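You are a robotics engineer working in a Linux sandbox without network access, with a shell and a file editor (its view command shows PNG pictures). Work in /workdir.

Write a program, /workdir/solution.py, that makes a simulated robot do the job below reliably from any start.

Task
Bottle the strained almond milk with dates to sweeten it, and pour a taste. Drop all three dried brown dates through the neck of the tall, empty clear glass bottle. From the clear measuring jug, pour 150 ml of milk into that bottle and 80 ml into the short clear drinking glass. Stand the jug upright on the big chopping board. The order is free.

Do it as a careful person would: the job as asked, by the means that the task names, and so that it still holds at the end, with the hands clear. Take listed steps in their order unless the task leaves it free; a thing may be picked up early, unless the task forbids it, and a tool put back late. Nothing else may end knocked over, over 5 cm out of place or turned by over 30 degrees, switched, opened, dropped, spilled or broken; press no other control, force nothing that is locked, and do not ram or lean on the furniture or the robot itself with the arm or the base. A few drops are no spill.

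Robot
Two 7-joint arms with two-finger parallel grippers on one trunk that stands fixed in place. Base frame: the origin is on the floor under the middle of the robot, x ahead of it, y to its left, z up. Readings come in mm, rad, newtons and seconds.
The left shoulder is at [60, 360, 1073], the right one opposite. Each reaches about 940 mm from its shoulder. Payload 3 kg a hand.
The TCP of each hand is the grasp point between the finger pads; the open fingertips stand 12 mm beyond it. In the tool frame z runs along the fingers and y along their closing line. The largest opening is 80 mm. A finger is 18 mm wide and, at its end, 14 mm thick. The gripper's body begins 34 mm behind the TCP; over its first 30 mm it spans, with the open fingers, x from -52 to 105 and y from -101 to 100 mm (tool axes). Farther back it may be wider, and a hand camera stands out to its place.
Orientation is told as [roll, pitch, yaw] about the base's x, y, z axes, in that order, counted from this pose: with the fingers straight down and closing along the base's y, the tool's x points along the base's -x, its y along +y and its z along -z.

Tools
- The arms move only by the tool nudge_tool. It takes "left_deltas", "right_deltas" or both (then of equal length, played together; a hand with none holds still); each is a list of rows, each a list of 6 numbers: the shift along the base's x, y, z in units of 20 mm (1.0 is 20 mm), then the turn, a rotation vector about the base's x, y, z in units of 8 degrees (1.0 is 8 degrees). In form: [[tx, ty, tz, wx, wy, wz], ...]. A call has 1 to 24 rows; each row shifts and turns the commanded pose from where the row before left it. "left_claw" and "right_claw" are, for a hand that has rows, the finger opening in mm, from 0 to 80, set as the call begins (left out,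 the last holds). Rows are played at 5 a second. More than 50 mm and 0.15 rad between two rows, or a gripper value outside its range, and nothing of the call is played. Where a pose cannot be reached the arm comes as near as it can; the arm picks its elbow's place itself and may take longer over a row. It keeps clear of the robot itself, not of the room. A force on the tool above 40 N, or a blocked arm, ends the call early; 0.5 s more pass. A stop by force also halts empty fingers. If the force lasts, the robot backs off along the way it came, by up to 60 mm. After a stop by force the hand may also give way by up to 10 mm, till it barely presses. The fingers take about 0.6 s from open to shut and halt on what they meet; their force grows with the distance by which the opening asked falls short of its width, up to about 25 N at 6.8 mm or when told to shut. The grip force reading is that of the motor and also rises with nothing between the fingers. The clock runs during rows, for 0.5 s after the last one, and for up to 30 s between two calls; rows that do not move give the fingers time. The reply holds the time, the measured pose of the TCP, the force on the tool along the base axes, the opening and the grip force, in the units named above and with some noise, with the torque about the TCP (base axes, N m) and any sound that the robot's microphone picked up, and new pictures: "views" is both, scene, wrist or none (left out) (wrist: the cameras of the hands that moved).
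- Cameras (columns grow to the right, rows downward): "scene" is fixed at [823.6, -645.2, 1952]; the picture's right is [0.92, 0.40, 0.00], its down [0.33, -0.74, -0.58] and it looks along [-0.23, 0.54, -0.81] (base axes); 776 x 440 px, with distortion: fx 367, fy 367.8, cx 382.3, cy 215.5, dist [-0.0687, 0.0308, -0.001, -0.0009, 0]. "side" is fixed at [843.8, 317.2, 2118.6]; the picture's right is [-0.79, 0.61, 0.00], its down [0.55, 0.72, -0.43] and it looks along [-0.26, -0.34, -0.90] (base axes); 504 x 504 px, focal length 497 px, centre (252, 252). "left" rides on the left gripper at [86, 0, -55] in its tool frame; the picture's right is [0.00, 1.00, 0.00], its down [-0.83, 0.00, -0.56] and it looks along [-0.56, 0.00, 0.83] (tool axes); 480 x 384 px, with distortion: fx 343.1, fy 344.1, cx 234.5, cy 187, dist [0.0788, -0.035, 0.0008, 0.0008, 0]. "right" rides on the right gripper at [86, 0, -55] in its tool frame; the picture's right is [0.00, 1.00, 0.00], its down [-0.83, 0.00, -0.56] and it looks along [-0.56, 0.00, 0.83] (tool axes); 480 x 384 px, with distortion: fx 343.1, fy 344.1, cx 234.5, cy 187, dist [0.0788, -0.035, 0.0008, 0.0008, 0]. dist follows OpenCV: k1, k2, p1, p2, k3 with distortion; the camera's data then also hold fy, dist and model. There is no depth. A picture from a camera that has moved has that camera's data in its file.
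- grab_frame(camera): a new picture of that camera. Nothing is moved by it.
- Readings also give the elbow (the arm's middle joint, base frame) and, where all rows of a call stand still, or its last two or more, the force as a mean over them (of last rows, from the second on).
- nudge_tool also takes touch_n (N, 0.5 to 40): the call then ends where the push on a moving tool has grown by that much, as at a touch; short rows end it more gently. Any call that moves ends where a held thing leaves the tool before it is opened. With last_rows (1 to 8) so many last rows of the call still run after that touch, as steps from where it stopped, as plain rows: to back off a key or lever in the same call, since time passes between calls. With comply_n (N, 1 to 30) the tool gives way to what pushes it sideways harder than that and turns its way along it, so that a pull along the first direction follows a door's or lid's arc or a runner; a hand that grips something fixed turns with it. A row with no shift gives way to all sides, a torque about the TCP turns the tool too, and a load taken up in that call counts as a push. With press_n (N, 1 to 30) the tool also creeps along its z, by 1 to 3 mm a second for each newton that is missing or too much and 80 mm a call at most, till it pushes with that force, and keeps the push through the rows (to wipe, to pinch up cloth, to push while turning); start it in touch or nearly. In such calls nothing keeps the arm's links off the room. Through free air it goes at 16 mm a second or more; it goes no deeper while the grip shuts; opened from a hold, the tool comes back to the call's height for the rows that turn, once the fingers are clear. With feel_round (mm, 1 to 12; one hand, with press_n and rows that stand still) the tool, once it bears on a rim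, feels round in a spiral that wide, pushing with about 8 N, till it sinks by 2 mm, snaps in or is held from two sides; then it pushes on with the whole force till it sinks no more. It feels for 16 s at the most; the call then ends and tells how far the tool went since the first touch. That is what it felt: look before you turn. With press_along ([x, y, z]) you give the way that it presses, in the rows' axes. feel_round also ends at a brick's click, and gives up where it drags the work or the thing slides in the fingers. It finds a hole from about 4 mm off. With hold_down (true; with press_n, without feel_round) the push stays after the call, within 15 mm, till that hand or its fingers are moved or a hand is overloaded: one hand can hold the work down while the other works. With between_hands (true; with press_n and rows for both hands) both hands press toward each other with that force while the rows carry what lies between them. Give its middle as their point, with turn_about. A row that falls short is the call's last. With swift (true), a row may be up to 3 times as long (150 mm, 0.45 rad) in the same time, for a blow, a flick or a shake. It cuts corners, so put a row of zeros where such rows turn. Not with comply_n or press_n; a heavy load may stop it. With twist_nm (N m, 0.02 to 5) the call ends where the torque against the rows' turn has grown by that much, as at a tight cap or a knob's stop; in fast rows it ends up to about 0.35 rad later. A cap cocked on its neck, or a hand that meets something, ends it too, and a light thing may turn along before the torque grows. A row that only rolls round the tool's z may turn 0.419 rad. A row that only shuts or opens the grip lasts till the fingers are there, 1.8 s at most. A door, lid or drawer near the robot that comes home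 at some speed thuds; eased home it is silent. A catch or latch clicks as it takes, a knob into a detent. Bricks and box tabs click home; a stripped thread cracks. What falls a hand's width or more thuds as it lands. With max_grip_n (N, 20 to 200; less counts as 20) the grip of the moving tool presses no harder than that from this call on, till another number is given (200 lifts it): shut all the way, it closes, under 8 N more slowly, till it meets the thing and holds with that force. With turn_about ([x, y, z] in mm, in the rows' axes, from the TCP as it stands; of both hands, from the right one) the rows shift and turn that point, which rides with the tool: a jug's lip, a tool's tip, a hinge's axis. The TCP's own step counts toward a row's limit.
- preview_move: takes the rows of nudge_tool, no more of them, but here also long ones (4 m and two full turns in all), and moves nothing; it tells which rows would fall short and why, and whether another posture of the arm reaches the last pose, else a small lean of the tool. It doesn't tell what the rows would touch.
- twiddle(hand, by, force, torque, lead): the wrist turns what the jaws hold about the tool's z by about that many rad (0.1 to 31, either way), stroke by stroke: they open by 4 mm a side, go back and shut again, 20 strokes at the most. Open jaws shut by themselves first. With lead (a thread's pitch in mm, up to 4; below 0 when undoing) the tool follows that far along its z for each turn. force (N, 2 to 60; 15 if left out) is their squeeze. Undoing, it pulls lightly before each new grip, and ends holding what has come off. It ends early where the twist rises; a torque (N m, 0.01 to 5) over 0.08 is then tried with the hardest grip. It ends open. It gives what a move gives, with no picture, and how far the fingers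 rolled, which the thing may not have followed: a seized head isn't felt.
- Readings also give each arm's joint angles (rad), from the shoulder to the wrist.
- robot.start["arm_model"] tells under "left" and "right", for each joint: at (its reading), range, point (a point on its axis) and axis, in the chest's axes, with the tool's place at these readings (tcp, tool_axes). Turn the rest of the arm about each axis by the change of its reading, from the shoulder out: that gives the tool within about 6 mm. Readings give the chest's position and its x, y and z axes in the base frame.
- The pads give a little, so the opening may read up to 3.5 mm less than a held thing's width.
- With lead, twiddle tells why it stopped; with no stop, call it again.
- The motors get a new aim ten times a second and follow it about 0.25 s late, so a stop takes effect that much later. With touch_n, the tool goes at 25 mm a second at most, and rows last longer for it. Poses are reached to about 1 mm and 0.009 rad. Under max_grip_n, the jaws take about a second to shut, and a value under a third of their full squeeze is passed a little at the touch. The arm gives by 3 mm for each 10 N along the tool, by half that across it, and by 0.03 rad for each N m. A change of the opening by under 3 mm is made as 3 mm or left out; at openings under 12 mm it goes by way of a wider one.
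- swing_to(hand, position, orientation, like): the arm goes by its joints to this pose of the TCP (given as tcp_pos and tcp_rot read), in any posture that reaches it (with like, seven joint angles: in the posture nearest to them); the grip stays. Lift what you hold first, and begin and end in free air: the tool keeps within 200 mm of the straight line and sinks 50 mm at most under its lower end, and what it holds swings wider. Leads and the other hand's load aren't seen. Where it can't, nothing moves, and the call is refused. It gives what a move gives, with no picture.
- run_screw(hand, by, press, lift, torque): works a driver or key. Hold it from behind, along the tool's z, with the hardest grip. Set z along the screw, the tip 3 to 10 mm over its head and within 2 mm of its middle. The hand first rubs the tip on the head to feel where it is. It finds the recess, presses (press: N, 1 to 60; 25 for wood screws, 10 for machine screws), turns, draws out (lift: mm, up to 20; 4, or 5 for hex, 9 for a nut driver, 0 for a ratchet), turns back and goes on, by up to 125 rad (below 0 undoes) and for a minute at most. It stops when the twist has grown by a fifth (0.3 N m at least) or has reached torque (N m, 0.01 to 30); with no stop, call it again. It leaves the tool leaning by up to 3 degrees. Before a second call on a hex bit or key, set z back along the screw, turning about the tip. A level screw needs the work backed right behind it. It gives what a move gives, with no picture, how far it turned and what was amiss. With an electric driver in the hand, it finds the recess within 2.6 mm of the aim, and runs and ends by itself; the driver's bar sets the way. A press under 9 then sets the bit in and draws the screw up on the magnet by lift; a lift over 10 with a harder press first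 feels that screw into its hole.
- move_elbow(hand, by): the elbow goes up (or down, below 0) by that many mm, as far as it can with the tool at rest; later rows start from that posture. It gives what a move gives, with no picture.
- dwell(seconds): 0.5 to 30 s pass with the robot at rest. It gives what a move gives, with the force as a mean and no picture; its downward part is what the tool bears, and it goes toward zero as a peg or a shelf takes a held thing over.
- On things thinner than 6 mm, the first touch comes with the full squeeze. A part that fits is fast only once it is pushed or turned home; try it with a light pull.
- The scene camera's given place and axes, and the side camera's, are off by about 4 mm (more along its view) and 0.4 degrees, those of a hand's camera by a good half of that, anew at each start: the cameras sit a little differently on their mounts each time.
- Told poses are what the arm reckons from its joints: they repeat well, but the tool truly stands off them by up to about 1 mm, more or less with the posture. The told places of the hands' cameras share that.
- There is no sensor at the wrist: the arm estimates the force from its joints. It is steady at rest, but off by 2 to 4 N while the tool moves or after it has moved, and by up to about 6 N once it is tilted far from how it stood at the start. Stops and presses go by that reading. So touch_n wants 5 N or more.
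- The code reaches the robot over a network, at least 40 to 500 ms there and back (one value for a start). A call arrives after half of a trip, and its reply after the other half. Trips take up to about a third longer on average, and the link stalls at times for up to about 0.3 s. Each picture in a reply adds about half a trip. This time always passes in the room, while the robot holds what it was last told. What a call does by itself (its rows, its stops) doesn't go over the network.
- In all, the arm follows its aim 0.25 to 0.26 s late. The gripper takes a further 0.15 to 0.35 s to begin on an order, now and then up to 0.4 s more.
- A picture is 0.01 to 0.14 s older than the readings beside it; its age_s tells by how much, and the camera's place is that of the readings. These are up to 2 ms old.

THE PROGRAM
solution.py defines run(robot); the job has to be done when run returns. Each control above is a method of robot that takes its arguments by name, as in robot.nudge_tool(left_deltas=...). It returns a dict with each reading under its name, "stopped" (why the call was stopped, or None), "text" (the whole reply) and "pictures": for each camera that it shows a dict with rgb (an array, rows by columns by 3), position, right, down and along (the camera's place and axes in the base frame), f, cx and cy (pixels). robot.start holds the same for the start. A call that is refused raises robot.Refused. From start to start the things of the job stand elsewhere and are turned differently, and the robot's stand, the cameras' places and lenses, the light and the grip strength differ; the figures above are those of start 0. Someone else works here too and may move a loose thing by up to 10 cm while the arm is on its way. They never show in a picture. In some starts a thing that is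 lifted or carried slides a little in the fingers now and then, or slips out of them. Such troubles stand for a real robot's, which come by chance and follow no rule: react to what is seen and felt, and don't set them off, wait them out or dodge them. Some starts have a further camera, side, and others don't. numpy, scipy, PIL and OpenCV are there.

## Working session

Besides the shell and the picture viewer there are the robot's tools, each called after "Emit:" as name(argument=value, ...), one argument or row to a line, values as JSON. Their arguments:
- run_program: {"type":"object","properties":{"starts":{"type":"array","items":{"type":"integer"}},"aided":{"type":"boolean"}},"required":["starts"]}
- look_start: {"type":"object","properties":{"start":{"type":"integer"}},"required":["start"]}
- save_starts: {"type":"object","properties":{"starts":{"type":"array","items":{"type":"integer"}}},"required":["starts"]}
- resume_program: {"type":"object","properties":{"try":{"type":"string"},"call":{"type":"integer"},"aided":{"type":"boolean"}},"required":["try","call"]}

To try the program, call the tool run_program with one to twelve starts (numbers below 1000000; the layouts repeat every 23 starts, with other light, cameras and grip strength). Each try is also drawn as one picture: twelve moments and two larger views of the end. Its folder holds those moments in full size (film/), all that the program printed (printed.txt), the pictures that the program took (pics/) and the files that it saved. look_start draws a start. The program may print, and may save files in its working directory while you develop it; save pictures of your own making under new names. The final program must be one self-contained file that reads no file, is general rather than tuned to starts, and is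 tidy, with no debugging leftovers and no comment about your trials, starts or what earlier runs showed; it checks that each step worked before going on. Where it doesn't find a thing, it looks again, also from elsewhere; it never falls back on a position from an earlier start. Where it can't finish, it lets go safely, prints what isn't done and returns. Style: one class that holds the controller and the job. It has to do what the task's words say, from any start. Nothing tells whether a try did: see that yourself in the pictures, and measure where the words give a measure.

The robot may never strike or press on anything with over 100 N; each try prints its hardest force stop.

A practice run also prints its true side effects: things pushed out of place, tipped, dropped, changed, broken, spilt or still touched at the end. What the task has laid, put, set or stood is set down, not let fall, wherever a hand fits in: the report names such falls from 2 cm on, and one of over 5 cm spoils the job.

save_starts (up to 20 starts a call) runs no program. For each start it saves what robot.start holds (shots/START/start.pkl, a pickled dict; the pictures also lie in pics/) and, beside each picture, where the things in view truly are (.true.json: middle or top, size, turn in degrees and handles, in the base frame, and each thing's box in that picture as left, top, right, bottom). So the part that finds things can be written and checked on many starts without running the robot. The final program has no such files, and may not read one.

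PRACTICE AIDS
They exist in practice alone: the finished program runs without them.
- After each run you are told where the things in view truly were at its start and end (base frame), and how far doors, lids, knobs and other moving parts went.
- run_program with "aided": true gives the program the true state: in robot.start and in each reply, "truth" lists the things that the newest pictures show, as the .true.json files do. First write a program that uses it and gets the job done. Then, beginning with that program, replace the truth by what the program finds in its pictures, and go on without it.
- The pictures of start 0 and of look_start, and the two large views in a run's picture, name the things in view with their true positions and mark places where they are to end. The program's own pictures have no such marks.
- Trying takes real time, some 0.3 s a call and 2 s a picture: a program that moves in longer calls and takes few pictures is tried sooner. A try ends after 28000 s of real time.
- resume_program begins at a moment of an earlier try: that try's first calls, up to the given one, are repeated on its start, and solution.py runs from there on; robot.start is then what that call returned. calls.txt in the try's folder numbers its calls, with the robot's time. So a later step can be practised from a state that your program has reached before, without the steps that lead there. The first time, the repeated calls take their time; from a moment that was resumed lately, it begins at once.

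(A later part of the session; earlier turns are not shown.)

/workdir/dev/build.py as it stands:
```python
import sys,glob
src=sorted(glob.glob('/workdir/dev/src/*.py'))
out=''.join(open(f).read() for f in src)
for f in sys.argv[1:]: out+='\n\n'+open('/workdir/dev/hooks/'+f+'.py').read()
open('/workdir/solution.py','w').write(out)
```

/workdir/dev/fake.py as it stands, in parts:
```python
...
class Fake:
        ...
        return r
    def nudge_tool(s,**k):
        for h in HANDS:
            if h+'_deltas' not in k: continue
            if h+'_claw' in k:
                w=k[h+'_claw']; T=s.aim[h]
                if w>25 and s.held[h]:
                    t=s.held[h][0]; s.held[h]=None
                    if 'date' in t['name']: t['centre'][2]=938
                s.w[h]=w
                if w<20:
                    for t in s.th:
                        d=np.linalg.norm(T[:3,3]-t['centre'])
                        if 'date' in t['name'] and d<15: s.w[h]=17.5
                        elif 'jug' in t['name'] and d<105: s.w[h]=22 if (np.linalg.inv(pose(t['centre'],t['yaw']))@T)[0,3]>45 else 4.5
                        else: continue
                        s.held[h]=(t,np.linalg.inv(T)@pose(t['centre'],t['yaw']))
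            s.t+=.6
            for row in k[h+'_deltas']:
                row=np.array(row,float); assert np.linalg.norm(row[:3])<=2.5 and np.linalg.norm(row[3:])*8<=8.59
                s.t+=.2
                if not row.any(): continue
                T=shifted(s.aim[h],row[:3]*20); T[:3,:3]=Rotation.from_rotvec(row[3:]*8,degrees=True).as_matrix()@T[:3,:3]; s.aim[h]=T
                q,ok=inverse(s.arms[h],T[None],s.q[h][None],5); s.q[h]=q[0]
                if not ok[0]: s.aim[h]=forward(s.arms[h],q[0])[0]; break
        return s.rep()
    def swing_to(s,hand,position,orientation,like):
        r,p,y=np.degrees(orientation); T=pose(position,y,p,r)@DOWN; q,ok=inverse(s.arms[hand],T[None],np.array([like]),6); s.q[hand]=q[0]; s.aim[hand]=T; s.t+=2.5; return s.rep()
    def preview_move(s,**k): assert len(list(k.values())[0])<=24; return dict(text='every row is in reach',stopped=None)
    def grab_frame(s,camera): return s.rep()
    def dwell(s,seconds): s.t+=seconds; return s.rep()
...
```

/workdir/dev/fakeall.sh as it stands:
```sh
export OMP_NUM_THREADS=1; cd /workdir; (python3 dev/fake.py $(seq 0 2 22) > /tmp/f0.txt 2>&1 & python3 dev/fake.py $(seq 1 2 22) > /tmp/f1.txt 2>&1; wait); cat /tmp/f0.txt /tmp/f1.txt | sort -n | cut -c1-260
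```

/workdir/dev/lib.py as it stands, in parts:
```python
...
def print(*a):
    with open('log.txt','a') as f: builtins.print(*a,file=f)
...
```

```bash
cd /workdir/runs; for s in 23 29 32 43; do echo == $s; grep -v "confirm\|TEXT" 038_start$s/log.txt | cut -c1-150 | sed -n '/LOST AT/,$p' | grep -v "3 \[\]" | head -24; done
```

```text
== 23
[54] LOST AT [ 600.86 -424.04  900.  ] [[610.0, 38.0, 938.0], [617.0, -409.0, 908.0], [566.0, 19.0, 938.0]]
   [94] search [ 680. -240.] 3 [[616.4, -408.2, 908.0, 125.7, 0.3]]
   grip right [180.  90.   0.] [ 617. -408.  908.  130.] reach 559
   fingers right 14 16.2 15.4
[101 t=162.8] pick_date [] -> right 39.3s
[105] LOST AT [ 598.1 -553.4  900. ] [[610.0, 38.0, 938.0], [600.0, -550.0, 908.0], [566.0, 19.0, 938.0]]
   [113] search [ 706. -114.] 3 [[926.2, -218.0, 928.0, 118.7, 4.9]]
[113 t=188.7] pick_date [] -> None 0.4s
   [119] search [680.   0.] 3 [[918.7, -235.7, 928.0, -166.4, 4.6]]
[121 t=196.7] pick_date [] -> None 5.1s
   [170] search [ 880. -240.] 3 [[921.9, -223.7, 928.0, 74.6, 4.4]]
[170 t=249.3] pick_date [] -> None 0.4s
   [188] search [ 680. -480.] 3 [[599.6, -551.5, 908.0, 107.7, 0.4]]
   grip right [180.  90.   0.] [ 600. -550.  908.  113.] reach 572
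   fingers right 14 16.6 14.6
[195 t=289.3] pick_date [] -> right 35.3s
[203 t=300.5] drop_date ['right'] -> True 31.7s
END {'bottle': 150.0, 'glass': 80.0} set() 3 False 205 305.4
== 29
[54] LOST AT [ 528.37 -545.21  900.  ] [[626.0, 8.0, 938.0], [526.0, -544.0, 907.0], [643.0, 23.0, 939.0]]
   [143] search [ 680. -480.] 3 [[525.3, -543.6, 908.0, 107.7, 0.6]]
   grip right [180.  90.   0.] [ 525. -542.  908.  109.] reach 500
   fingers right 14 16.2 9.9
[150 t=249.1] pick_date [] -> right 36.9s
[154] LOST AT [ 658.38 -387.54  900.  ] [[626.0, 8.0, 938.0], [654.0, -391.0, 907.0], [643.0, 23.0, 939.0]]
   [187] search [880.   0.] 3 [[976.1, -218.6, 928.0, 123.6, 3.5]]
[187 t=310.3] pick_date [] -> None 0.3s
   [200] search [ 680. -240.] 3 [[652.5, -390.5, 908.0, 114.7, 4.2]]
[202 t=330.6] pick_date [] -> None 5.2s
   [209] search [ 480. -240.] 3 [[652.4, -391.2, 908.0, 111.4, 1.3]]
   grip right [180.  90.   0.] [ 652. -389.  908.  114.] reach 593
   fingers right 14 16.2 8.3
[216 t=360.9] pick_date [] -> right 35.0s
[224 t=372.9] drop_date ['right'] -> True 26.7s
END {'bottle': 150.0, 'glass': 80.0} set() 3 False 226 378.2
== 32
[54] LOST AT [ 545.69 -453.02  900.  ] [[542.0, -452.0, 908.0], [599.0, 89.0, 938.0], [585.0, 104.0, 938.0]]
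   [67] search [680.   0.] 3 [[914.9, -190.8, 928.0, -162.3, 6.6]]
[67 t=118.3] pick_date [] -> None 0.3s
   [101] search [ 680. -240.] 3 [[542.5, -455.0, 908.0, 102.5, 0.9]]
   grip right [180.  90.   0.] [ 541. -455.  908.  102.] reach 490
   fingers right 14 16.6 14.8
[108 t=177.3] pick_date [] -> right 32.1s
[112] LOST AT [ 579.82 -453.58  900.  ] [[582.0, -455.0, 908.0], [599.0, 89.0, 938.0], [585.0, 104.0, 938.0]]
   [158] search [ 680. -240.] 3 [[581.4, -456.9, 908.0, 111.5, 0.5]]
   grip right [180.  90.   0.] [ 580. -458.  908.  111.] reach 529
   fingers right 14 17.0 14.4
[165 t=264.4] pick_date [] -> right 33.6s
[173 t=276.7] drop_date ['right'] -> True 32.1s
END {'bottle': 150.0, 'glass': 80.0} set() 3 False 175 281.6
== 43
[63] LOST AT [ 648.09 -514.51  900.  ] [[638.0, 77.0, 938.0], [647.0, -512.0, 907.0], [659.0, 75.0, 938.0]]
   [70] search [756. -66.] 3 [[977.2, -169.1, 928.0, 93.4, 5.8]]
[70 t=134.0] pick_date [] -> None 0.4s
   [127] search [ 880. -240.] 3 [[976.6, -170.3, 928.0, 68.9, 4.8]]
[127 t=201.6] pick_date [] -> None 0.3s
   [159] search [ 480. -480.] 3 [[642.8, -517.2, 908.0, 106.4, 0.7]]
   grip right [180.  90.   0.] [ 640. -518.  908.  108.] reach 601
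   fingers right 14 16.1 13.8
[166 t=265.9] pick_date [] -> right 29.9s
[170] LOST AT [ 532.7  -423.91  900.  ] [[638.0, 77.0, 938.0], [534.0, -423.0, 907.0], [659.0, 75.0, 938.0]]
   [222] search [ 680. -240.] 3 [[533.5, -423.6, 908.0, 100.4, 2.0]]
[224 t=350.3] pick_date [] -> None 6.4s
   [231] search [ 480. -240.] 3 [[532.0, -423.9, 908.0, 102.0, 2.5]]
[233 t=361.5] pick_date [] -> None 5.4s
[235 t=363.3] pick_date [] -> None 3.6s
   grip right [180.  90.   0.] [ 532. -423.  908.  101.] reach 476
   fingers right 14 15.9 11.6
[242 t=382.5] pick_date [] -> right 33.3s
[251 t=395.8] drop_date ['right'] -> True 31.0s
END {'bottle': 150.0, 'glass': 80.0} set() 3 False 254 402.0
```

```bash
cd /workdir/dev; python3 build.py log stub2 trace; bash fakeall.sh 2>&1 | grep -v "^Done" | cut -c1-60 | tr '\n' '|'; python3 build.py; echo; awk 'length>120' ../solution.py | wc -l; diff final_034.py ../solution.py; cp ../solution.py final_039.py; python3 -c "
import numpy as np
r=np.random.default_rng(7); print([int(23*r.integers(100,43000)+l) for l in (0,2,4,5,7,12,14,15,17,20,21)])"
```

```text
0 0 0 cpu 0 sim 16 drops 0 noroute 0 notarr 0 |Not done: 3 of the dates not seen to arrive in the bottle; 1|Not done: 3 of the dates not seen to arrive in the bottle; 1|Not done: 3 of the dates not seen to arrive in the bottle; 1|Not done: 3 of the dates not seen to arrive in the bottle; 1|Not done: 3 of the dates not seen to arrive in the bottle; 1|Not done: 3 of the dates not seen to arrive in the bottle; 1|Not done: 3 of the dates not seen to arrive in the bottle; 1|Not done: 3 of the dates not seen to arrive in the bottle; 1|Not done: 3 of the dates not seen to arrive in the bottle; 1|Not done: 3 of the dates not seen to arrive in the bottle; 1|Not done: 3 of the dates not seen to arrive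 in the bottle; 1|Not done: 3 of the dates not seen to arrive in the bottle; 1|Not done: 3 of the dates not seen to arrive in the bottle; 1|Not done: 3 of the dates not seen to arrive in the bottle; 1|Not done: 3 of the dates not seen to arrive in the bottle; 1|Not done: 3 of the dates not seen to arrive in the bottle; 1|Not done: 3 of the dates not seen to arrive in the bottle; 1|Not done: 3 of the dates not seen to arrive in the bottle; 1|Not done: 3 of the dates not seen to arrive in the bottle; 1|Not done: 3 of the dates not seen to arrive in the bottle; 1|Not done: 3 of the dates not seen to arrive in the bottle; 1|Not done: 3 of the dates not seen to arrive in the bottle; 1|Not done: 3 of the dates not seen to arrive in the bottle; 1|Trouble: <lambda>() takes 2 positional arguments but 4 were |Trouble: <lambda>() takes 2 positional arguments but 4 were |Trouble: <lambda>() takes 2 positional arguments but 4 were |Trouble: <lambda>() takes 2 positional arguments but 4 were |Trouble: <lambda>() takes 2 positional arguments but 4 were |Trouble: <lambda>() takes 2 positional arguments but 4 were |Trouble: <lambda>() takes 2 positional arguments but 4 were |Trouble: <lambda>() takes 2 positional arguments but 4 were |Trouble: <lambda>() takes 2 positional arguments but 4 were |Trouble: <lambda>() takes 2 positional arguments but 4 were |Trouble: <lambda>() takes 2 positional arguments but 4 were |Trouble: <lambda>() takes 2 positional arguments but 4 were |Trouble: <lambda>() takes 2 positional arguments but 4 were |Trouble: <lambda>() takes 2 positional arguments but 4 were |Trouble: <lambda>() takes 2 positional arguments but 4 were |Trouble: <lambda>() takes 2 positional arguments but 4 were |Trouble: <lambda>() takes 2 positional arguments but 4 were |Trouble: <lambda>()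 takes 2 positional arguments but 4 were |Trouble: <lambda>() takes 2 positional arguments but 4 were |Trouble: <lambda>() takes 2 positional arguments but 4 were |Trouble: <lambda>() takes 2 positional arguments but 4 were |Trouble: <lambda>() takes 2 positional arguments but 4 were |Trouble: <lambda>() takes 2 positional arguments but 4 were |1 0 0 cpu 0 sim 15 drops 0 noroute 0 notarr 0 |2 0 0 cpu 0 sim 15 drops 0 noroute 0 notarr 0 |3 0 0 cpu 0 sim 15 drops 0 noroute 0 notarr 0 |4 0 0 cpu 0 sim 15 drops 0 noroute 0 notarr 0 |5 0 0 cpu 0 sim 15 drops 0 noroute 0 notarr 0 |6 0 0 cpu 0 sim 15 drops 0 noroute 0 notarr 0 |7 0 0 cpu 0 sim 15 drops 0 noroute 0 notarr 0 |8 0 0 cpu 0 sim 15 drops 0 noroute 0 notarr 0 |9 0 0 cpu 0 sim 18 drops 0 noroute 0 notarr 0 |10 0 0 cpu 0 sim 15 drops 0 noroute 0 notarr 0 |11 0 0 cpu 0 sim 15 drops 0 noroute 0 notarr 0 |12 0 0 cpu 0 sim 15 drops 0 noroute 0 notarr 0 |13 0 0 cpu 0 sim 15 drops 0 noroute 0 notarr 0 |14 0 0 cpu 0 sim 15 drops 0 noroute 0 notarr 0 |15 0 0 cpu 0 sim 19 drops 0 noroute 0 notarr 0 |16 0 0 cpu 0 sim 15 drops 0 noroute 0 notarr 0 |17 0 0 cpu 0 sim 15 drops 0 noroute 0 notarr 0 |18 0 0 cpu 0 sim 15 drops 0 noroute 0 notarr 0 |19 0 0 cpu 0 sim 15 drops 0 noroute 0 notarr 0 |20 0 0 cpu 0 sim 15 drops 0 noroute 0 notarr 0 |21 0 0 cpu 0 sim 15 drops 0 noroute 0 notarr 0 |22 0 0 cpu 0 sim 18 drops 0 noroute 0 notarr 0 |
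0
421a422,430
> def reddish(colour, step):
>     """For each cell of a level picture, how much it is a small red spot on a dark ground."""
>     red, green, _ = np.moveaxis(np.log(colour + 8), -1, 0)
>     kernel = np.ones((int(34 / step) | 1,) * 2, np.uint8)
>     spot = cv2.morphologyEx(cv2.GaussianBlur(red - green, (0, 0), 1.5 / step), cv2.MORPH_TOPHAT, kernel)
>     dark = cv2.morphologyEx(cv2.morphologyEx(green, cv2.MORPH_CLOSE, kernel), cv2.MORPH_OPEN, kernel) < np.log(120)
>     return np.clip((spot - 0.06) / 0.2, 0, 1) * dark
> 
> 
427c436,439
<     evidence = date_like(cv2.GaussianBlur(sample(view, cells), (0, 0), 0.7 / step), step)
---
>     colour = cv2.GaussianBlur(sample(view, cells), (0, 0), 0.7 / step)
>     evidence = date_like(colour, step)
>     if middle[2] < BOARD:
>         evidence = np.maximum(evidence, reddish(colour, step))
875c887
<         self.dates = self.dates_in(views)
---
>         self.dates = self.dates_in(views, self.board[:3, 3], 420)
938,944c950,956
<     def dates_in(self, views):
<         """The missing dates as far as two pictures agree on them, the surest first."""
<         found = np.vstack([np.zeros((0, 5))] + [
<             find_dates(view, np.r_[self.board[:2, 3], level + DATE_MIDDLE], 420, 1.4)
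<             for view in views for level in (BOARD, TABLE)])
<         found = found[(found[:, 2] == self.ground(found) + DATE_MIDDLE)
<                       & (np.linalg.norm(found[:, :2] - self.things["bottle"][:2], axis=1) > 55)]
---
>     def dates_in(self, views, middle, reach):
>         """The missing dates within reach of a place as far as two pictures agree on them, the surest first."""
>         found = np.vstack([np.zeros((0, 5))] + [find_dates(view, np.r_[middle[:2], level + DATE_MIDDLE], reach, 1.4)
>                                                 for view in views for level in (BOARD, TABLE)])
>         found = found[found[:, 2] == self.ground(found) + DATE_MIDDLE]
>         for axis, radius, _ in self.obstacles(()):
>             found = found[np.linalg.norm(found[:, :2] - axis, axis=1) > radius + 10]
953,956c965,967
<         places = [(0, 0, 0), (-130, 130, 0), (130, -130, 0), (130, 130, 0), (-130, -130, 0)]
<         fruitless = 0
<         for _ in range(24):
<             if self.dropped == DATES or fruitless == len(places):
---
>         places = self.search_places()
>         for _ in range(80):
>             if self.dropped == DATES or not (self.dates or places):
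960,962c971,973
<                 middle, aside = self.board[:3, 3] + places[fruitless], self.random.uniform(20, 45)
<                 self.dates = self.dates_in(self.look_down(middle, aside=aside) + self.look_down(middle, aside=-aside))
<                 fruitless += not self.dates
---
>                 middle, aside = places.pop(0), self.random.uniform(25, 50)
>                 views = [view for turn in (aside, 0, -aside) for view in self.look_down(middle, aside=turn)]
>                 self.dates = self.dates_in(views, middle, 260)
966a978
>                 places = self.search_places()
971a984,989
>     def search_places(self):
>         """Where to look for a missing date: on the board, ever farther round the bottle, and on the board again."""
>         worktop = at_height(np.transpose(grid([480, 680, 880], np.arange(-480, 481, 240))), BOARD)
>         apart = np.linalg.norm(worktop - self.things["bottle"], axis=1)
>         return [self.board[:3, 3], *worktop[np.argsort(apart)], self.board[:3, 3]]
> 
1011c1029,1030
<         for steps, touch in ((slice(1, 3), {}), (slice(2, 4), {"touch_n": 10})):
---
>         feeling = {"touch_n": 10}
>         for steps, touch in ((slice(1, 3), feeling if date[2] < BOARD else {}), (slice(2, 4), feeling)):
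[934628, 619070, 677377, 887575, 572891, 767660, 824863, 224518, 57103, 298491, 283588]
```

```bash
cd /workdir/dev; grep -n "dates_in" hooks/stub2.py; sed -i -E 's/(dates_in *= *lambda [a-z]+, *[a-z]+)/\1,*_/' hooks/stub2.py; python3 build.py log stub2 trace; bash fakeall.sh > /tmp/o.txt 2>&1; grep -c "^Done" /tmp/o.txt; grep -v "^Done" /tmp/o.txt | cut -c1-34 | tr '\n' '|'; python3 build.py; cmp ../solution.py final_039.py && echo clean
```

```text
10:Job.dates_in=lambda s,v: t_dates(s)
23
0 148 79 cpu 6 sim 209 drops 3 nor|1 143 79 cpu 6 sim 200 drops 3 nor|2 149 77 cpu 5 sim 214 drops 3 nor|3 149 78 cpu 6 sim 208 drops 3 nor|4 147 78 cpu 5 sim 213 drops 3 nor|5 142 78 cpu 6 sim 232 drops 3 nor|6 143 78 cpu 4 sim 203 drops 3 nor|7 146 78 cpu 5 sim 206 drops 3 nor|8 149 80 cpu 6 sim 207 drops 3 nor|9 147 79 cpu 6 sim 207 drops 3 nor|10 147 79 cpu 6 sim 203 drops 3 no|11 148 80 cpu 6 sim 202 drops 3 no|12 149 78 cpu 6 sim 224 drops 3 no|13 147 79 cpu 6 sim 207 drops 3 no|14 145 76 cpu 6 sim 230 drops 3 no|15 148 79 cpu 7 sim 235 drops 3 no|16 149 79 cpu 6 sim 208 drops 3 no|17 150 79 cpu 6 sim 231 drops 3 no|18 149 79 cpu 6 sim 216 drops 3 no|19 147 79 cpu 6 sim 203 drops 3 no|20 149 76 cpu 6 sim 185 drops 3 no|21 144 77 cpu 6 sim 199 drops 3 no|22 148 78 cpu 6 sim 240 drops 3 no|clean
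```

Emit:
run_program(
  starts=[715573,934628,619070,677377,887575,572891,767660,824863,224518,57103,298491,283588],
)

```text
start 715573: the program ran to its end; ended at 310 s after 187 calls; force stops 0; side effects: none; picture: runs/039_start715573/film.png
truly, at the start (base frame, mm): dried date middle [750.0, -149.0, 928.0], turned 90.0 degrees; glass bottle middle [639.0, 78.0, 1038.0], turned 90.0 degrees; dried date middle [842.0, -148.0, 927.0], turned 91.0 degrees; dried date middle [809.0, -21.0, 928.0], turned 90.0 degrees; measuring jug middle [771.0, 290.0, 972.0], turned 90.0 degrees; drinking glass middle [626.0, 260.0, 955.0], turned -42.0 degrees; big chopping board middle [758.0, -67.0, 910.0], turned 90.0 degrees
truly, at the end (base frame, mm): dried date middle [651.0, 105.0, 938.0], turned 158.0 degrees; glass bottle middle [639.0, 78.0, 1038.0], turned 90.0 degrees; dried date middle [661.0, 68.0, 938.0], turned -148.0 degrees; dried date middle [632.0, 95.0, 938.0], turned -82.0 degrees; measuring jug middle [569.0, -45.0, 992.0], turned -179.0 degrees; drinking glass middle [626.0, 260.0, 955.0], turned -42.0 degrees; big chopping board middle [758.0, -67.0, 910.0], turned 90.0 degrees; funnel middle [605.0, 418.0, 962.0], turned 90.0 degrees
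truly, parts that move: hanging ring turns from -80 (shut) to 80 (open) degrees: -0 at the start, -0 to -0 on the way, -0 at the end; kitchen scale tare button slides from 0 (shut) to 2 (open) mm: -0 at the start, -0 to -0 on the way, -0 at the end
Done: the dates and about 157 ml are in the bottle, about 78 ml in the glass, and the jug stands on the board.

start 934628: the program ran to its end; ended at 259 s after 163 calls; force stops 0; side effects: none; picture: runs/039_start934628/film.png
truly, at the start (base frame, mm): dried date middle [700.0, -199.0, 928.0], turned 90.0 degrees; glass bottle middle [589.0, 28.0, 1038.0], turned 90.0 degrees; dried date middle [792.0, -198.0, 927.0], turned 91.0 degrees; dried date middle [759.0, -71.0, 928.0], turned 90.0 degrees; measuring jug middle [793.0, 223.0, 972.0], turned -160.0 degrees; drinking glass middle [544.0, 203.0, 955.0], turned -172.0 degrees; big chopping board middle [708.0, -117.0, 910.0], turned 90.0 degrees
truly, at the end (base frame, mm): dried date middle [560.0, 27.0, 938.0], turned 99.0 degrees; glass bottle middle [589.0, 28.0, 1038.0], turned 90.0 degrees; dried date middle [587.0, 20.0, 938.0], turned 153.0 degrees; dried date middle [608.0, 41.0, 940.0], turned -96.0 degrees; measuring jug middle [531.0, -93.0, 992.0], turned -180.0 degrees; drinking glass middle [544.0, 203.0, 955.0], turned -172.0 degrees; big chopping board middle [708.0, -117.0, 910.0], turned 90.0 degrees; almond jar lid middle [530.0, 640.0, 1034.0], turned 90.0 degrees; funnel middle [555.0, 368.0, 962.0], turned 90.0 degrees
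truly, parts that move: hanging ring turns from -80 (shut) to 80 (open) degrees: -0 at the start, -0 to 0.5 on the way, 0.5 at the end
Done: the dates and about 148 ml are in the bottle, about 80 ml in the glass, and the jug stands on the board.

start 619070: the program ran to its end; ended at 264 s after 180 calls; force stops 0; side effects: none; picture: runs/039_start619070/film.png
truly, at the start (base frame, mm): dried date middle [696.0, -285.0, 928.0], turned 88.0 degrees; glass bottle middle [592.0, -55.0, 1038.0], turned 88.0 degrees; dried date middle [787.0, -288.0, 927.0], turned 89.0 degrees; dried date middle [759.0, -160.0, 928.0], turned 89.0 degrees; measuring jug middle [721.0, 190.0, 972.0], turned 90.0 degrees; drinking glass middle [586.0, 187.0, 955.0], turned 110.0 degrees; big chopping board middle [706.0, -204.0, 910.0], turned 89.0 degrees
truly, at the end (base frame, mm): dried date middle [617.0, -51.0, 938.0], turned -74.0 degrees; glass bottle middle [592.0, -55.0, 1038.0], turned 88.0 degrees; dried date middle [591.0, -85.0, 938.0], turned -174.0 degrees; dried date middle [590.0, -43.0, 938.0], turned -93.0 degrees; measuring jug middle [536.0, -191.0, 992.0], turned -165.0 degrees; drinking glass middle [586.0, 187.0, 955.0], turned 110.0 degrees; big chopping board middle [706.0, -204.0, 910.0], turned 89.0 degrees; almond jar lid middle [530.0, 590.0, 1034.0], turned 90.0 degrees; funnel middle [555.0, 318.0, 962.0], turned 90.0 degrees; almond jar middle [530.0, 590.0, 969.0], turned 90.0 degrees
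truly, parts that move: hanging ring turns from -80 (shut) to 80 (open) degrees: -0 at the start, -0 to -0 on the way, -0 at the end
Done: the dates and about 148 ml are in the bottle, about 78 ml in the glass, and the jug stands on the board.

start 677377: the program ran to its end; ended at 238 s after 165 calls; force stops 0; side effects: none; picture: runs/039_start677377/film.png
truly, at the start (base frame, mm): dried date middle [700.0, -249.0, 928.0], turned 90.0 degrees; glass bottle middle [589.0, -22.0, 1038.0], turned 90.0 degrees; dried date middle [792.0, -248.0, 927.0], turned 91.0 degrees; dried date middle [759.0, -121.0, 928.0], turned 90.0 degrees; measuring jug middle [761.0, 148.0, 972.0], turned -177.0 degrees; drinking glass middle [616.0, 141.0, 955.0], turned -5.0 degrees; big chopping board middle [708.0, -167.0, 910.0], turned 90.0 degrees
truly, at the end (base frame, mm): dried date middle [564.0, -12.0, 938.0], turned -96.0 degrees; glass bottle middle [589.0, -22.0, 1038.0], turned 90.0 degrees; dried date middle [589.0, -47.0, 938.0], turned -173.0 degrees; dried date middle [585.0, -16.0, 938.0], turned -124.0 degrees; measuring jug middle [540.0, -159.0, 992.0], turned -149.0 degrees; drinking glass middle [616.0, 141.0, 955.0], turned -5.0 degrees; big chopping board middle [708.0, -167.0, 910.0], turned 90.0 degrees; almond jar lid middle [530.0, 590.0, 1034.0], turned 90.0 degrees; funnel middle [555.0, 318.0, 962.0], turned 90.0 degrees; almond jar middle [530.0, 590.0, 969.0], turned 90.0 degrees
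truly, parts that move: hanging ring turns from -80 (shut) to 80 (open) degrees: -0 at the start, -0 to 0.8 on the way, 0.8 at the end
Done: the dates and about 152 ml are in the bottle, about 79 ml in the glass, and the jug stands on the board.

start 887575: the program ran to its end; ended at 359 s after 192 calls; force stops 0; side effects: none; picture: runs/039_start887575/film.png
truly, at the start (base frame, mm): dried date middle [552.0, -21.0, 928.0], turned -86.0 degrees; glass bottle middle [679.0, -239.0, 1038.0], turned -86.0 degrees; dried date middle [461.0, -28.0, 927.0], turned -85.0 degrees; dried date middle [502.0, -152.0, 928.0], turned -85.0 degrees; measuring jug middle [701.0, 254.0, 972.0], turned -21.0 degrees; drinking glass middle [382.0, 275.0, 955.0], turned -114.0 degrees; big chopping board middle [550.0, -103.0, 910.0], turned -85.0 degrees
truly, at the end (base frame, mm): dried date middle [694.0, -242.0, 935.0], turned 97.0 degrees; glass bottle middle [679.0, -239.0, 1038.0], turned -86.0 degrees; dried date middle [660.0, -227.0, 937.0], turned 44.0 degrees; dried date middle [669.0, -254.0, 938.0], turned -109.0 degrees; measuring jug middle [735.0, -107.0, 992.0], turned 156.0 degrees; drinking glass middle [382.0, 275.0, 955.0], turned -115.0 degrees; big chopping board middle [550.0, -103.0, 910.0], turned -85.0 degrees; funnel middle [405.0, 418.0, 962.0], turned 90.0 degrees; blender cup middle [631.0, -466.0, 984.0], turned 90.0 degrees; almond jar lid middle [380.0, 690.0, 1034.0], turned 90.0 degrees; cream bowl middle [580.0, 455.0, 932.0], turned 90.0 degrees
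truly, parts that move: hanging ring turns from -80 (shut) to 80 (open) degrees: -0 at the start, -0 to -0 on the way, -0 at the end
Done: the dates and about 146 ml are in the bottle, about 83 ml in the glass, and the jug stands on the board.

start 572891: the program ran to its end; ended at 223 s after 156 calls; force stops 0; side effects: none; picture: runs/039_start572891/film.png
truly, at the start (base frame, mm): dried date middle [743.0, -234.0, 928.0], turned 104.0 degrees; glass bottle middle [578.0, -42.0, 1038.0], turned 104.0 degrees; dried date middle [831.0, -211.0, 927.0], turned 105.0 degrees; dried date middle [768.0, -96.0, 928.0], turned 105.0 degrees; measuring jug middle [771.0, 240.0, 972.0], turned 90.0 degrees; drinking glass middle [545.0, 230.0, 955.0], turned -161.0 degrees; big chopping board middle [730.0, -153.0, 910.0], turned 105.0 degrees
truly, at the end (base frame, mm): dried date middle [601.0, -22.0, 938.0], turned 131.0 degrees; glass bottle middle [578.0, -42.0, 1038.0], turned 105.0 degrees; dried date middle [579.0, -40.0, 938.0], turned 144.0 degrees; dried date middle [575.0, -20.0, 939.0], turned -166.0 degrees; measuring jug middle [838.0, 37.0, 992.0], turned 157.0 degrees; drinking glass middle [545.0, 230.0, 955.0], turned -161.0 degrees; big chopping board middle [730.0, -153.0, 910.0], turned 105.0 degrees; almond jar lid middle [580.0, 640.0, 1034.0], turned 90.0 degrees; funnel middle [605.0, 368.0, 962.0], turned 90.0 degrees
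truly, parts that move: hanging ring turns from -80 (shut) to 80 (open) degrees: -0 at the start, -0 to 4.6 on the way, 3.7 at the end
Done: the dates and about 148 ml are in the bottle, about 77 ml in the glass, and the jug stands on the board.

start 767660: the program ran to its end; ended at 261 s after 172 calls; force stops 0; side effects: none; picture: runs/039_start767660/film.png
truly, at the start (base frame, mm): dried date middle [700.0, -199.0, 928.0], turned 90.0 degrees; glass bottle middle [589.0, 28.0, 1038.0], turned 90.0 degrees; dried date middle [792.0, -198.0, 927.0], turned 91.0 degrees; dried date middle [759.0, -71.0, 928.0], turned 90.0 degrees; measuring jug middle [912.0, 225.0, 972.0], turned 79.0 degrees; drinking glass middle [602.0, 170.0, 955.0], turned -90.0 degrees; big chopping board middle [708.0, -117.0, 910.0], turned 90.0 degrees
truly, at the end (base frame, mm): dried date middle [596.0, 57.0, 938.0], turned 163.0 degrees; glass bottle middle [589.0, 28.0, 1038.0], turned 90.0 degrees; dried date middle [602.0, 3.0, 938.0], turned -158.0 degrees; dried date middle [587.0, 40.0, 938.0], turned -86.0 degrees; measuring jug middle [530.0, -103.0, 992.0], turned -125.0 degrees; drinking glass middle [602.0, 170.0, 955.0], turned -90.0 degrees; big chopping board middle [708.0, -117.0, 910.0], turned 90.0 degrees; almond jar lid middle [530.0, 640.0, 1034.0], turned 90.0 degrees; funnel middle [555.0, 368.0, 962.0], turned 90.0 degrees
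truly, parts that move: hanging ring turns from -80 (shut) to 80 (open) degrees: -0 at the start, -0.2 to -0 on the way, -0.2 at the end; kitchen scale tare button slides from 0 (shut) to 2 (open) mm: -0 at the start, -0 to -0 on the way, -0 at the end
Done: the dates and about 146 ml are in the bottle, about 79 ml in the glass, and the jug stands on the board.

start 824863: the program ran to its end; ended at 274 s after 172 calls; force stops 0; side effects: none; picture: runs/039_start824863/film.png
truly, at the start (base frame, mm): dried date middle [726.0, -198.0, 928.0], turned 92.0 degrees; glass bottle middle [606.0, 24.0, 1038.0], turned 92.0 degrees; dried date middle [817.0, -194.0, 927.0], turned 93.0 degrees; dried date middle [779.0, -68.0, 928.0], turned 93.0 degrees; measuring jug middle [819.0, 215.0, 972.0], turned -6.0 degrees; drinking glass middle [667.0, 182.0, 955.0], turned 94.0 degrees; big chopping board middle [730.0, -116.0, 910.0], turned 93.0 degrees
truly, at the end (base frame, mm): dried date middle [631.0, 22.0, 935.0], turned 82.0 degrees; glass bottle middle [606.0, 24.0, 1038.0], turned 92.0 degrees; dried date middle [607.0, 54.0, 937.0], turned 176.0 degrees; dried date middle [592.0, 35.0, 939.0], turned -57.0 degrees; measuring jug middle [547.0, -98.0, 992.0], turned -180.0 degrees; drinking glass middle [667.0, 182.0, 955.0], turned 94.0 degrees; big chopping board middle [730.0, -116.0, 910.0], turned 93.0 degrees; funnel middle [555.0, 368.0, 962.0], turned 90.0 degrees
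truly, parts that move: hanging ring turns from -80 (shut) to 80 (open) degrees: -0 at the start, -0 to -0 on the way, -0 at the end
Done: the dates and about 150 ml are in the bottle, about 77 ml in the glass, and the jug stands on the board.

start 224518: the program ran to its end; ended at 149 s after 98 calls; force stops 0; side effects: measuring jug tipped; measuring jug is still touched; picture: runs/039_start224518/film.png
truly, at the start (base frame, mm): dried date middle [751.0, -148.0, 928.0], turned 90.0 degrees; glass bottle middle [639.0, 78.0, 1038.0], turned 90.0 degrees; dried date middle [842.0, -148.0, 927.0], turned 91.0 degrees; dried date middle [809.0, -21.0, 928.0], turned 90.0 degrees; measuring jug middle [872.0, 265.0, 972.0], turned -23.0 degrees; drinking glass middle [670.0, 233.0, 955.0], turned 77.0 degrees; big chopping board middle [758.0, -67.0, 910.0], turned 90.0 degrees
truly, at the end (base frame, mm): dried date middle [751.0, -148.0, 928.0], turned 90.0 degrees; glass bottle middle [639.0, 78.0, 1038.0], turned 90.0 degrees; dried date middle [842.0, -148.0, 927.0], turned 91.0 degrees; dried date middle [809.0, -21.0, 928.0], turned 90.0 degrees; measuring jug middle [751.0, 189.0, 1184.0], turned 45.0 degrees; drinking glass middle [670.0, 233.0, 955.0], turned 77.0 degrees; big chopping board middle [758.0, -67.0, 910.0], turned 90.0 degrees; bottle lid middle [576.0, 124.0, 926.0], turned 90.0 degrees; funnel middle [605.0, 418.0, 962.0], turned 90.0 degrees; cream bowl middle [780.0, 455.0, 932.0], turned 90.0 degrees; steel measuring cup middle [933.0, -63.0, 943.0], turned -121.0 degrees
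truly, parts that move: hanging ring turns from -80 (shut) to 80 (open) degrees: -0 at the start, -0 to -0 on the way, -0 at the end
Trouble: there is no way to set the jug down
Trouble: there is no way to set the jug down
Not done: 3 of the dates not seen to arrive in the bottle; 80 ml not seen in the glass, which holds about 0; the jug is not standing on the board

start 57103: the program ran to its end; ended at 254 s after 171 calls; force stops 0; side effects: none; picture: runs/039_start57103/film.png
truly, at the start (base frame, mm): dried date middle [700.0, -249.0, 928.0], turned 90.0 degrees; glass bottle middle [589.0, -22.0, 1038.0], turned 90.0 degrees; dried date middle [792.0, -248.0, 927.0], turned 91.0 degrees; dried date middle [759.0, -121.0, 928.0], turned 90.0 degrees; measuring jug middle [870.0, 165.0, 972.0], turned -99.0 degrees; drinking glass middle [530.0, 146.0, 955.0], turned 70.0 degrees; big chopping board middle [708.0, -167.0, 910.0], turned 90.0 degrees
truly, at the end (base frame, mm): dried date middle [606.0, 2.0, 935.0], turned 123.0 degrees; glass bottle middle [589.0, -22.0, 1038.0], turned 90.0 degrees; dried date middle [584.0, -4.0, 937.0], turned 76.0 degrees; dried date middle [562.0, -8.0, 938.0], turned -124.0 degrees; measuring jug middle [529.0, -148.0, 992.0], turned -179.0 degrees; drinking glass middle [530.0, 146.0, 955.0], turned 70.0 degrees; big chopping board middle [708.0, -167.0, 910.0], turned 90.0 degrees; funnel middle [555.0, 318.0, 962.0], turned 90.0 degrees; almond jar middle [530.0, 590.0, 969.0], turned 90.0 degrees
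truly, parts that move: hanging ring turns from -80 (shut) to 80 (open) degrees: -0 at the start, -0 to -0 on the way, -0 at the end; kitchen scale tare button slides from 0 (shut) to 2 (open) mm: -0 at the start, -0 to -0 on the way, -0 at the end
Done: the dates and about 147 ml are in the bottle, about 81 ml in the glass, and the jug stands on the board.

start 298491: the program ran to its end; ended at 241 s after 155 calls; force stops 0; side effects: none; picture: runs/039_start298491/film.png
truly, at the start (base frame, mm): dried date middle [750.0, -149.0, 928.0], turned 90.0 degrees; glass bottle middle [639.0, 78.0, 1038.0], turned 90.0 degrees; dried date middle [842.0, -148.0, 927.0], turned 91.0 degrees; dried date middle [809.0, -21.0, 928.0], turned 90.0 degrees; measuring jug middle [771.0, 290.0, 972.0], turned 90.0 degrees; drinking glass middle [626.0, 260.0, 955.0], turned -42.0 degrees; big chopping board middle [758.0, -67.0, 910.0], turned 90.0 degrees
truly, at the end (base frame, mm): dried date middle [650.0, 95.0, 938.0], turned 158.0 degrees; glass bottle middle [639.0, 78.0, 1038.0], turned 90.0 degrees; dried date middle [659.0, 74.0, 938.0], turned 159.0 degrees; dried date middle [618.0, 57.0, 939.0], turned -49.0 degrees; measuring jug middle [570.0, -62.0, 992.0], turned -155.0 degrees; drinking glass middle [626.0, 260.0, 955.0], turned -42.0 degrees; big chopping board middle [758.0, -67.0, 910.0], turned 90.0 degrees; funnel middle [605.0, 418.0, 962.0], turned 90.0 degrees
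truly, parts that move: hanging ring turns from -80 (shut) to 80 (open) degrees: -0 at the start, -0 to -0 on the way, -0 at the end
Done: the dates and about 155 ml are in the bottle, about 78 ml in the glass, and the jug stands on the board.

start 283588: the program ran to its end; ended at 240 s after 159 calls; force stops 0; side effects: none; picture: runs/039_start283588/film.png
truly, at the start (base frame, mm): dried date middle [700.0, -199.0, 928.0], turned 90.0 degrees; glass bottle middle [589.0, 28.0, 1038.0], turned 90.0 degrees; dried date middle [792.0, -198.0, 927.0], turned 91.0 degrees; dried date middle [759.0, -71.0, 928.0], turned 90.0 degrees; measuring jug middle [747.0, 218.0, 972.0], turned -175.0 degrees; drinking glass middle [509.0, 162.0, 955.0], turned 2.0 degrees; big chopping board middle [708.0, -117.0, 910.0], turned 90.0 degrees
truly, at the end (base frame, mm): dried date middle [612.0, 10.0, 938.0], turned 47.0 degrees; glass bottle middle [589.0, 28.0, 1038.0], turned 90.0 degrees; dried date middle [594.0, 38.0, 938.0], turned 176.0 degrees; dried date middle [575.0, 13.0, 938.0], turned 175.0 degrees; measuring jug middle [535.0, -96.0, 992.0], turned -179.0 degrees; drinking glass middle [509.0, 162.0, 955.0], turned 2.0 degrees; big chopping board middle [708.0, -117.0, 910.0], turned 90.0 degrees; almond jar lid middle [530.0, 640.0, 1034.0], turned 90.0 degrees; funnel middle [555.0, 368.0, 962.0], turned 90.0 degrees
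truly, parts that move: hanging ring turns from -80 (shut) to 80 (open) degrees: -0 at the start, -0 to -0 on the way, -0 at the end
Done: the dates and about 148 ml are in the bottle, about 80 ml in the glass, and the jug stands on the board.
```

```bash
cd /workdir; tr '\n' ';' < runs/039_start224518/calls.txt | sed 's/nudge_tool/N/g; s/grab_frame/G/g; s/swing_to/S/g; s/preview_move/P/g; s/ s / /g'; echo; ls runs/039_start224518/pics | grep png | tr '\n' ' '; cat dev/fake.py
```

```text
1 2.7 S;2 2.9 G;3 5.7 S;4 5.9 G;5 7.6 S;6 7.8 G;7 10.0 S;8 10.2 G;9 16.6 S;10 19.6 S;11 19.8 G;12 21.2 N;13 23.7 N;14 26.0 N;15 31.6 N;16 33.7 N;17 34.6 N;18 36.9 N;19 39.7 N;20 42.2 N;21 42.4 G;22 45.4 S;23 48.1 S;24 50.8 S;25 51.0 G;26 52.4 N;27 54.9 N;28 57.2 N;29 59.3 N;30 61.3 N;31 63.4 S;32 63.5 G;33 66.9 S;34 67.1 P;35 72.6 N;36 77.0 N;37 79.2 S;38 81.3 S;39 81.5 G;40 81.8 G;41 82.1 G;42 84.0 N;43 84.1 G;44 87.2 N;45 87.4 G;46 88.8 N;47 89.0 G;48 90.5 N;49 90.7 G;50 92.1 N;51 92.3 G;52 93.7 N;53 93.9 G;54 95.3 N;55 95.5 G;56 97.0 N;57 97.1 G;58 98.5 N;59 98.7 G;60 100.1 N;61 100.3 G;62 101.5 N;63 101.7 G;64 102.7 N;65 102.9 G;66 103.9 N;67 104.1 G;68 105.7 N;69 105.9 G;70 107.2 dwell;71 107.4 G;72 108.7 dwell;73 108.9 G;74 110.9 N;75 112.4 N;76 114.5 S;77 116.5 S;78 116.7 G;79 117.9 S;80 118.1 G;81 120.5 S;82 120.7 G;83 123.1 S;84 125.6 S;85 125.8 G;86 128.4 S;87 131.0 S;88 131.2 G;89 133.9 S;90 136.3 S;91 136.4 G;92 138.9 S;93 141.2 S;94 141.4 G;95 143.8 S;96 146.3 S;97 146.4 G;98 149.0 S;
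000_left.png 000_right.png 000_scene.png 000_side.png 002_left.png 005_left.png 007_right.png 009_right.png 013_left.png 027_left.png 032_left.png 041_right.png 051_right.png 052_left.png 053_right.png 055_right.png 058_right.png 060_right.png 062_right.png 064_right.png 067_right.png 069_right.png 071_right.png 074_right.png 076_right.png 078_right.png 080_right.png 083_right.png 085_right.png 087_right.png 089_right.png 095_right.png 098_right.png 100_right.png 104_right.png 107_right.png 111_right.png 115_right.png 118_right.png import sys,os,json,glob,pickle,time
import numpy as np
src=open('/workdir/solution.py').read(); exec(src)
class Fake:
    class Refused(Exception): pass
    def __init__(s,n,jitter=0):
        s.start=pickle.load(open(f'/workdir/shots/{n}/start.pkl','rb')); th={}
        for f in glob.glob(f'/workdir/shots/{n}/pics/*.true.json'):
            for t in json.load(open(f))['things']: th[(t['name'],tuple(t['centre']))]=t
        s.th=list(th.values()); s.t=0
        bx=[t for t in s.th if 'board' in t['name']][0]
        off={2:(0,-50),4:(0,-50),6:(50,0),8:(-50,-50),9:(0,50),10:(-50,-50),13:(-50,-50),15:(50,50),17:(0,-50),18:(0,-50),19:(-50,-50),20:(50,50),5:(0,50)}.get(n%23,(0,0))
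        s.th.append(dict(name='funnel',centre=[555+off[0],368+off[1],962],yaw=90,tilt=0))
        if jitter:
            r=np.random.default_rng(jitter*100+n); R={'dried date':22,'glass bottle':48,'measuring jug':85,'drinking glass':40,'funnel':65}
            for t in s.th:
                if t['name'] in R and t['name']!='funnel' and r.random()<0.4:
                    for k in range(50):
                        c=np.array(t['centre'])+along(r.uniform(0,360),r.uniform(40,100))
                        L=np.linalg.inv(pose(bx['centre'],bx['yaw']))@np.r_[c,1]; e=max(abs(L[0])-220,abs(L[1])-280)
                        ok=(e<-R[t['name']]) if t['name'] in('dried date','glass bottle') else e>R[t['name']]*.7 and c[0]>380
                        if ok and all(np.hypot(*(c-u['centre'])[:2])>R[t['name']]+R[u['name']] for u in s.th if u is not t and u['name'] in R):
                            t['centre']=list(c); t['yaw']+=r.uniform(-30,30); break
        s.arms={h:arm_of(s.start,h) for h in HANDS}; s.q={h:np.array(s.start[h+'_joint angles']) for h in HANDS}
        s.aim={h:forward(s.arms[h],s.q[h])[0] for h in HANDS}; s.w={h:80. for h in HANDS}; s.held={h:None for h in HANDS}; s.start['truth']=s.th; s.start.update(s.rep())
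    def rep(s,**k):
        r=dict(stopped=None,text='',truth=s.th,time_s=round(s.t,1),pictures={c:{} for c in('left','right','scene')},**k)
        for h in HANDS:
            T=forward(s.arms[h],s.q[h])[0]; r[h+'_tcp_pos']=T[:3,3]; r[h+'_tcp_rot']=angles_of(T@DOWN); r[h+'_joint angles']=s.q[h]; r[h+'_width']=s.w[h]; r[h+'_finger_force']=5. if s.held[h] else 0.
            if s.held[h]:
                t,G=s.held[h]; O=T@G; t['centre']=list(O[:3,3].round(1)); t['yaw']=float(bearing(O[:3,1])-90)
        return r
    def nudge_tool(s,**k):
        for h in HANDS:
            if h+'_deltas' not in k: continue
            if h+'_claw' in k:
                w=k[h+'_claw']; T=s.aim[h]
                if w>25 and s.held[h]:
                    t=s.held[h][0]; s.held[h]=None
                    if 'date' in t['name']: t['centre'][2]=938
                s.w[h]=w
                if w<20:
                    for t in s.th:
                        d=np.linalg.norm(T[:3,3]-t['centre'])
                        if 'date' in t['name'] and d<15: s.w[h]=17.5
                        elif 'jug' in t['name'] and d<105: s.w[h]=22 if (np.linalg.inv(pose(t['centre'],t['yaw']))@T)[0,3]>45 else 4.5
                        else: continue
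                        s.held[h]=(t,np.linalg.inv(T)@pose(t['centre'],t['yaw']))
            s.t+=.6
            for row in k[h+'_deltas']:
                row=np.array(row,float); assert np.linalg.norm(row[:3])<=2.5 and np.linalg.norm(row[3:])*8<=8.59
                s.t+=.2
                if not row.any(): continue
                T=shifted(s.aim[h],row[:3]*20); T[:3,:3]=Rotation.from_rotvec(row[3:]*8,degrees=True).as_matrix()@T[:3,:3]; s.aim[h]=T
                q,ok=inverse(s.arms[h],T[None],s.q[h][None],5); s.q[h]=q[0]
                if not ok[0]: s.aim[h]=forward(s.arms[h],q[0])[0]; break
        return s.rep()
    def swing_to(s,hand,position,orientation,like):
        r,p,y=np.degrees(orientation); T=pose(position,y,p,r)@DOWN; q,ok=inverse(s.arms[hand],T[None],np.array([like]),6); s.q[hand]=q[0]; s.aim[hand]=T; s.t+=2.5; return s.rep()
    def preview_move(s,**k): assert len(list(k.values())[0])<=24; return dict(text='every row is in reach',stopped=None)
    def grab_frame(s,camera): return s.rep()
    def dwell(s,seconds): s.t+=seconds; return s.rep()
if __name__=='__main__':
    jit=int(os.environ.get('JIT',0))
    for n in map(int,sys.argv[1:]):
        SIM.update(jug=315.,bottle=0.,glass=0.,t=0); d=f'/tmp/fake/{jit}_{n}'; os.makedirs(d,exist_ok=True); os.chdir(d); open('log.txt','w'); t=time.time(); f=Fake(n,jit)
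        try: run(f)
        except Exception as e:
            import traceback; traceback.print_exc()
        L=open('log.txt').read().split('\n')
        o=[l.split('] ',1)[1].rsplit(' ',1)[0].replace("['",'').replace("']",'').replace(' -> ',':').replace(' []','').replace('_jug','')[:22] for l in L if l.startswith('[') and any(k in l for k in('turn_jug','bring','stand','take_jug','False','None')) and 'retire' not in l]
        print(n,round(SIM['bottle']),round(SIM['glass']),'cpu %.0f sim %.0f'%(time.time()-t,f.t),'drops',sum('drop_date' in l and 'True' in l for l in L),'noroute',sum('no route' in l for l in L),'notarr',sum('not arr' in l for l in L),' | '.join(o),flush=True)
```

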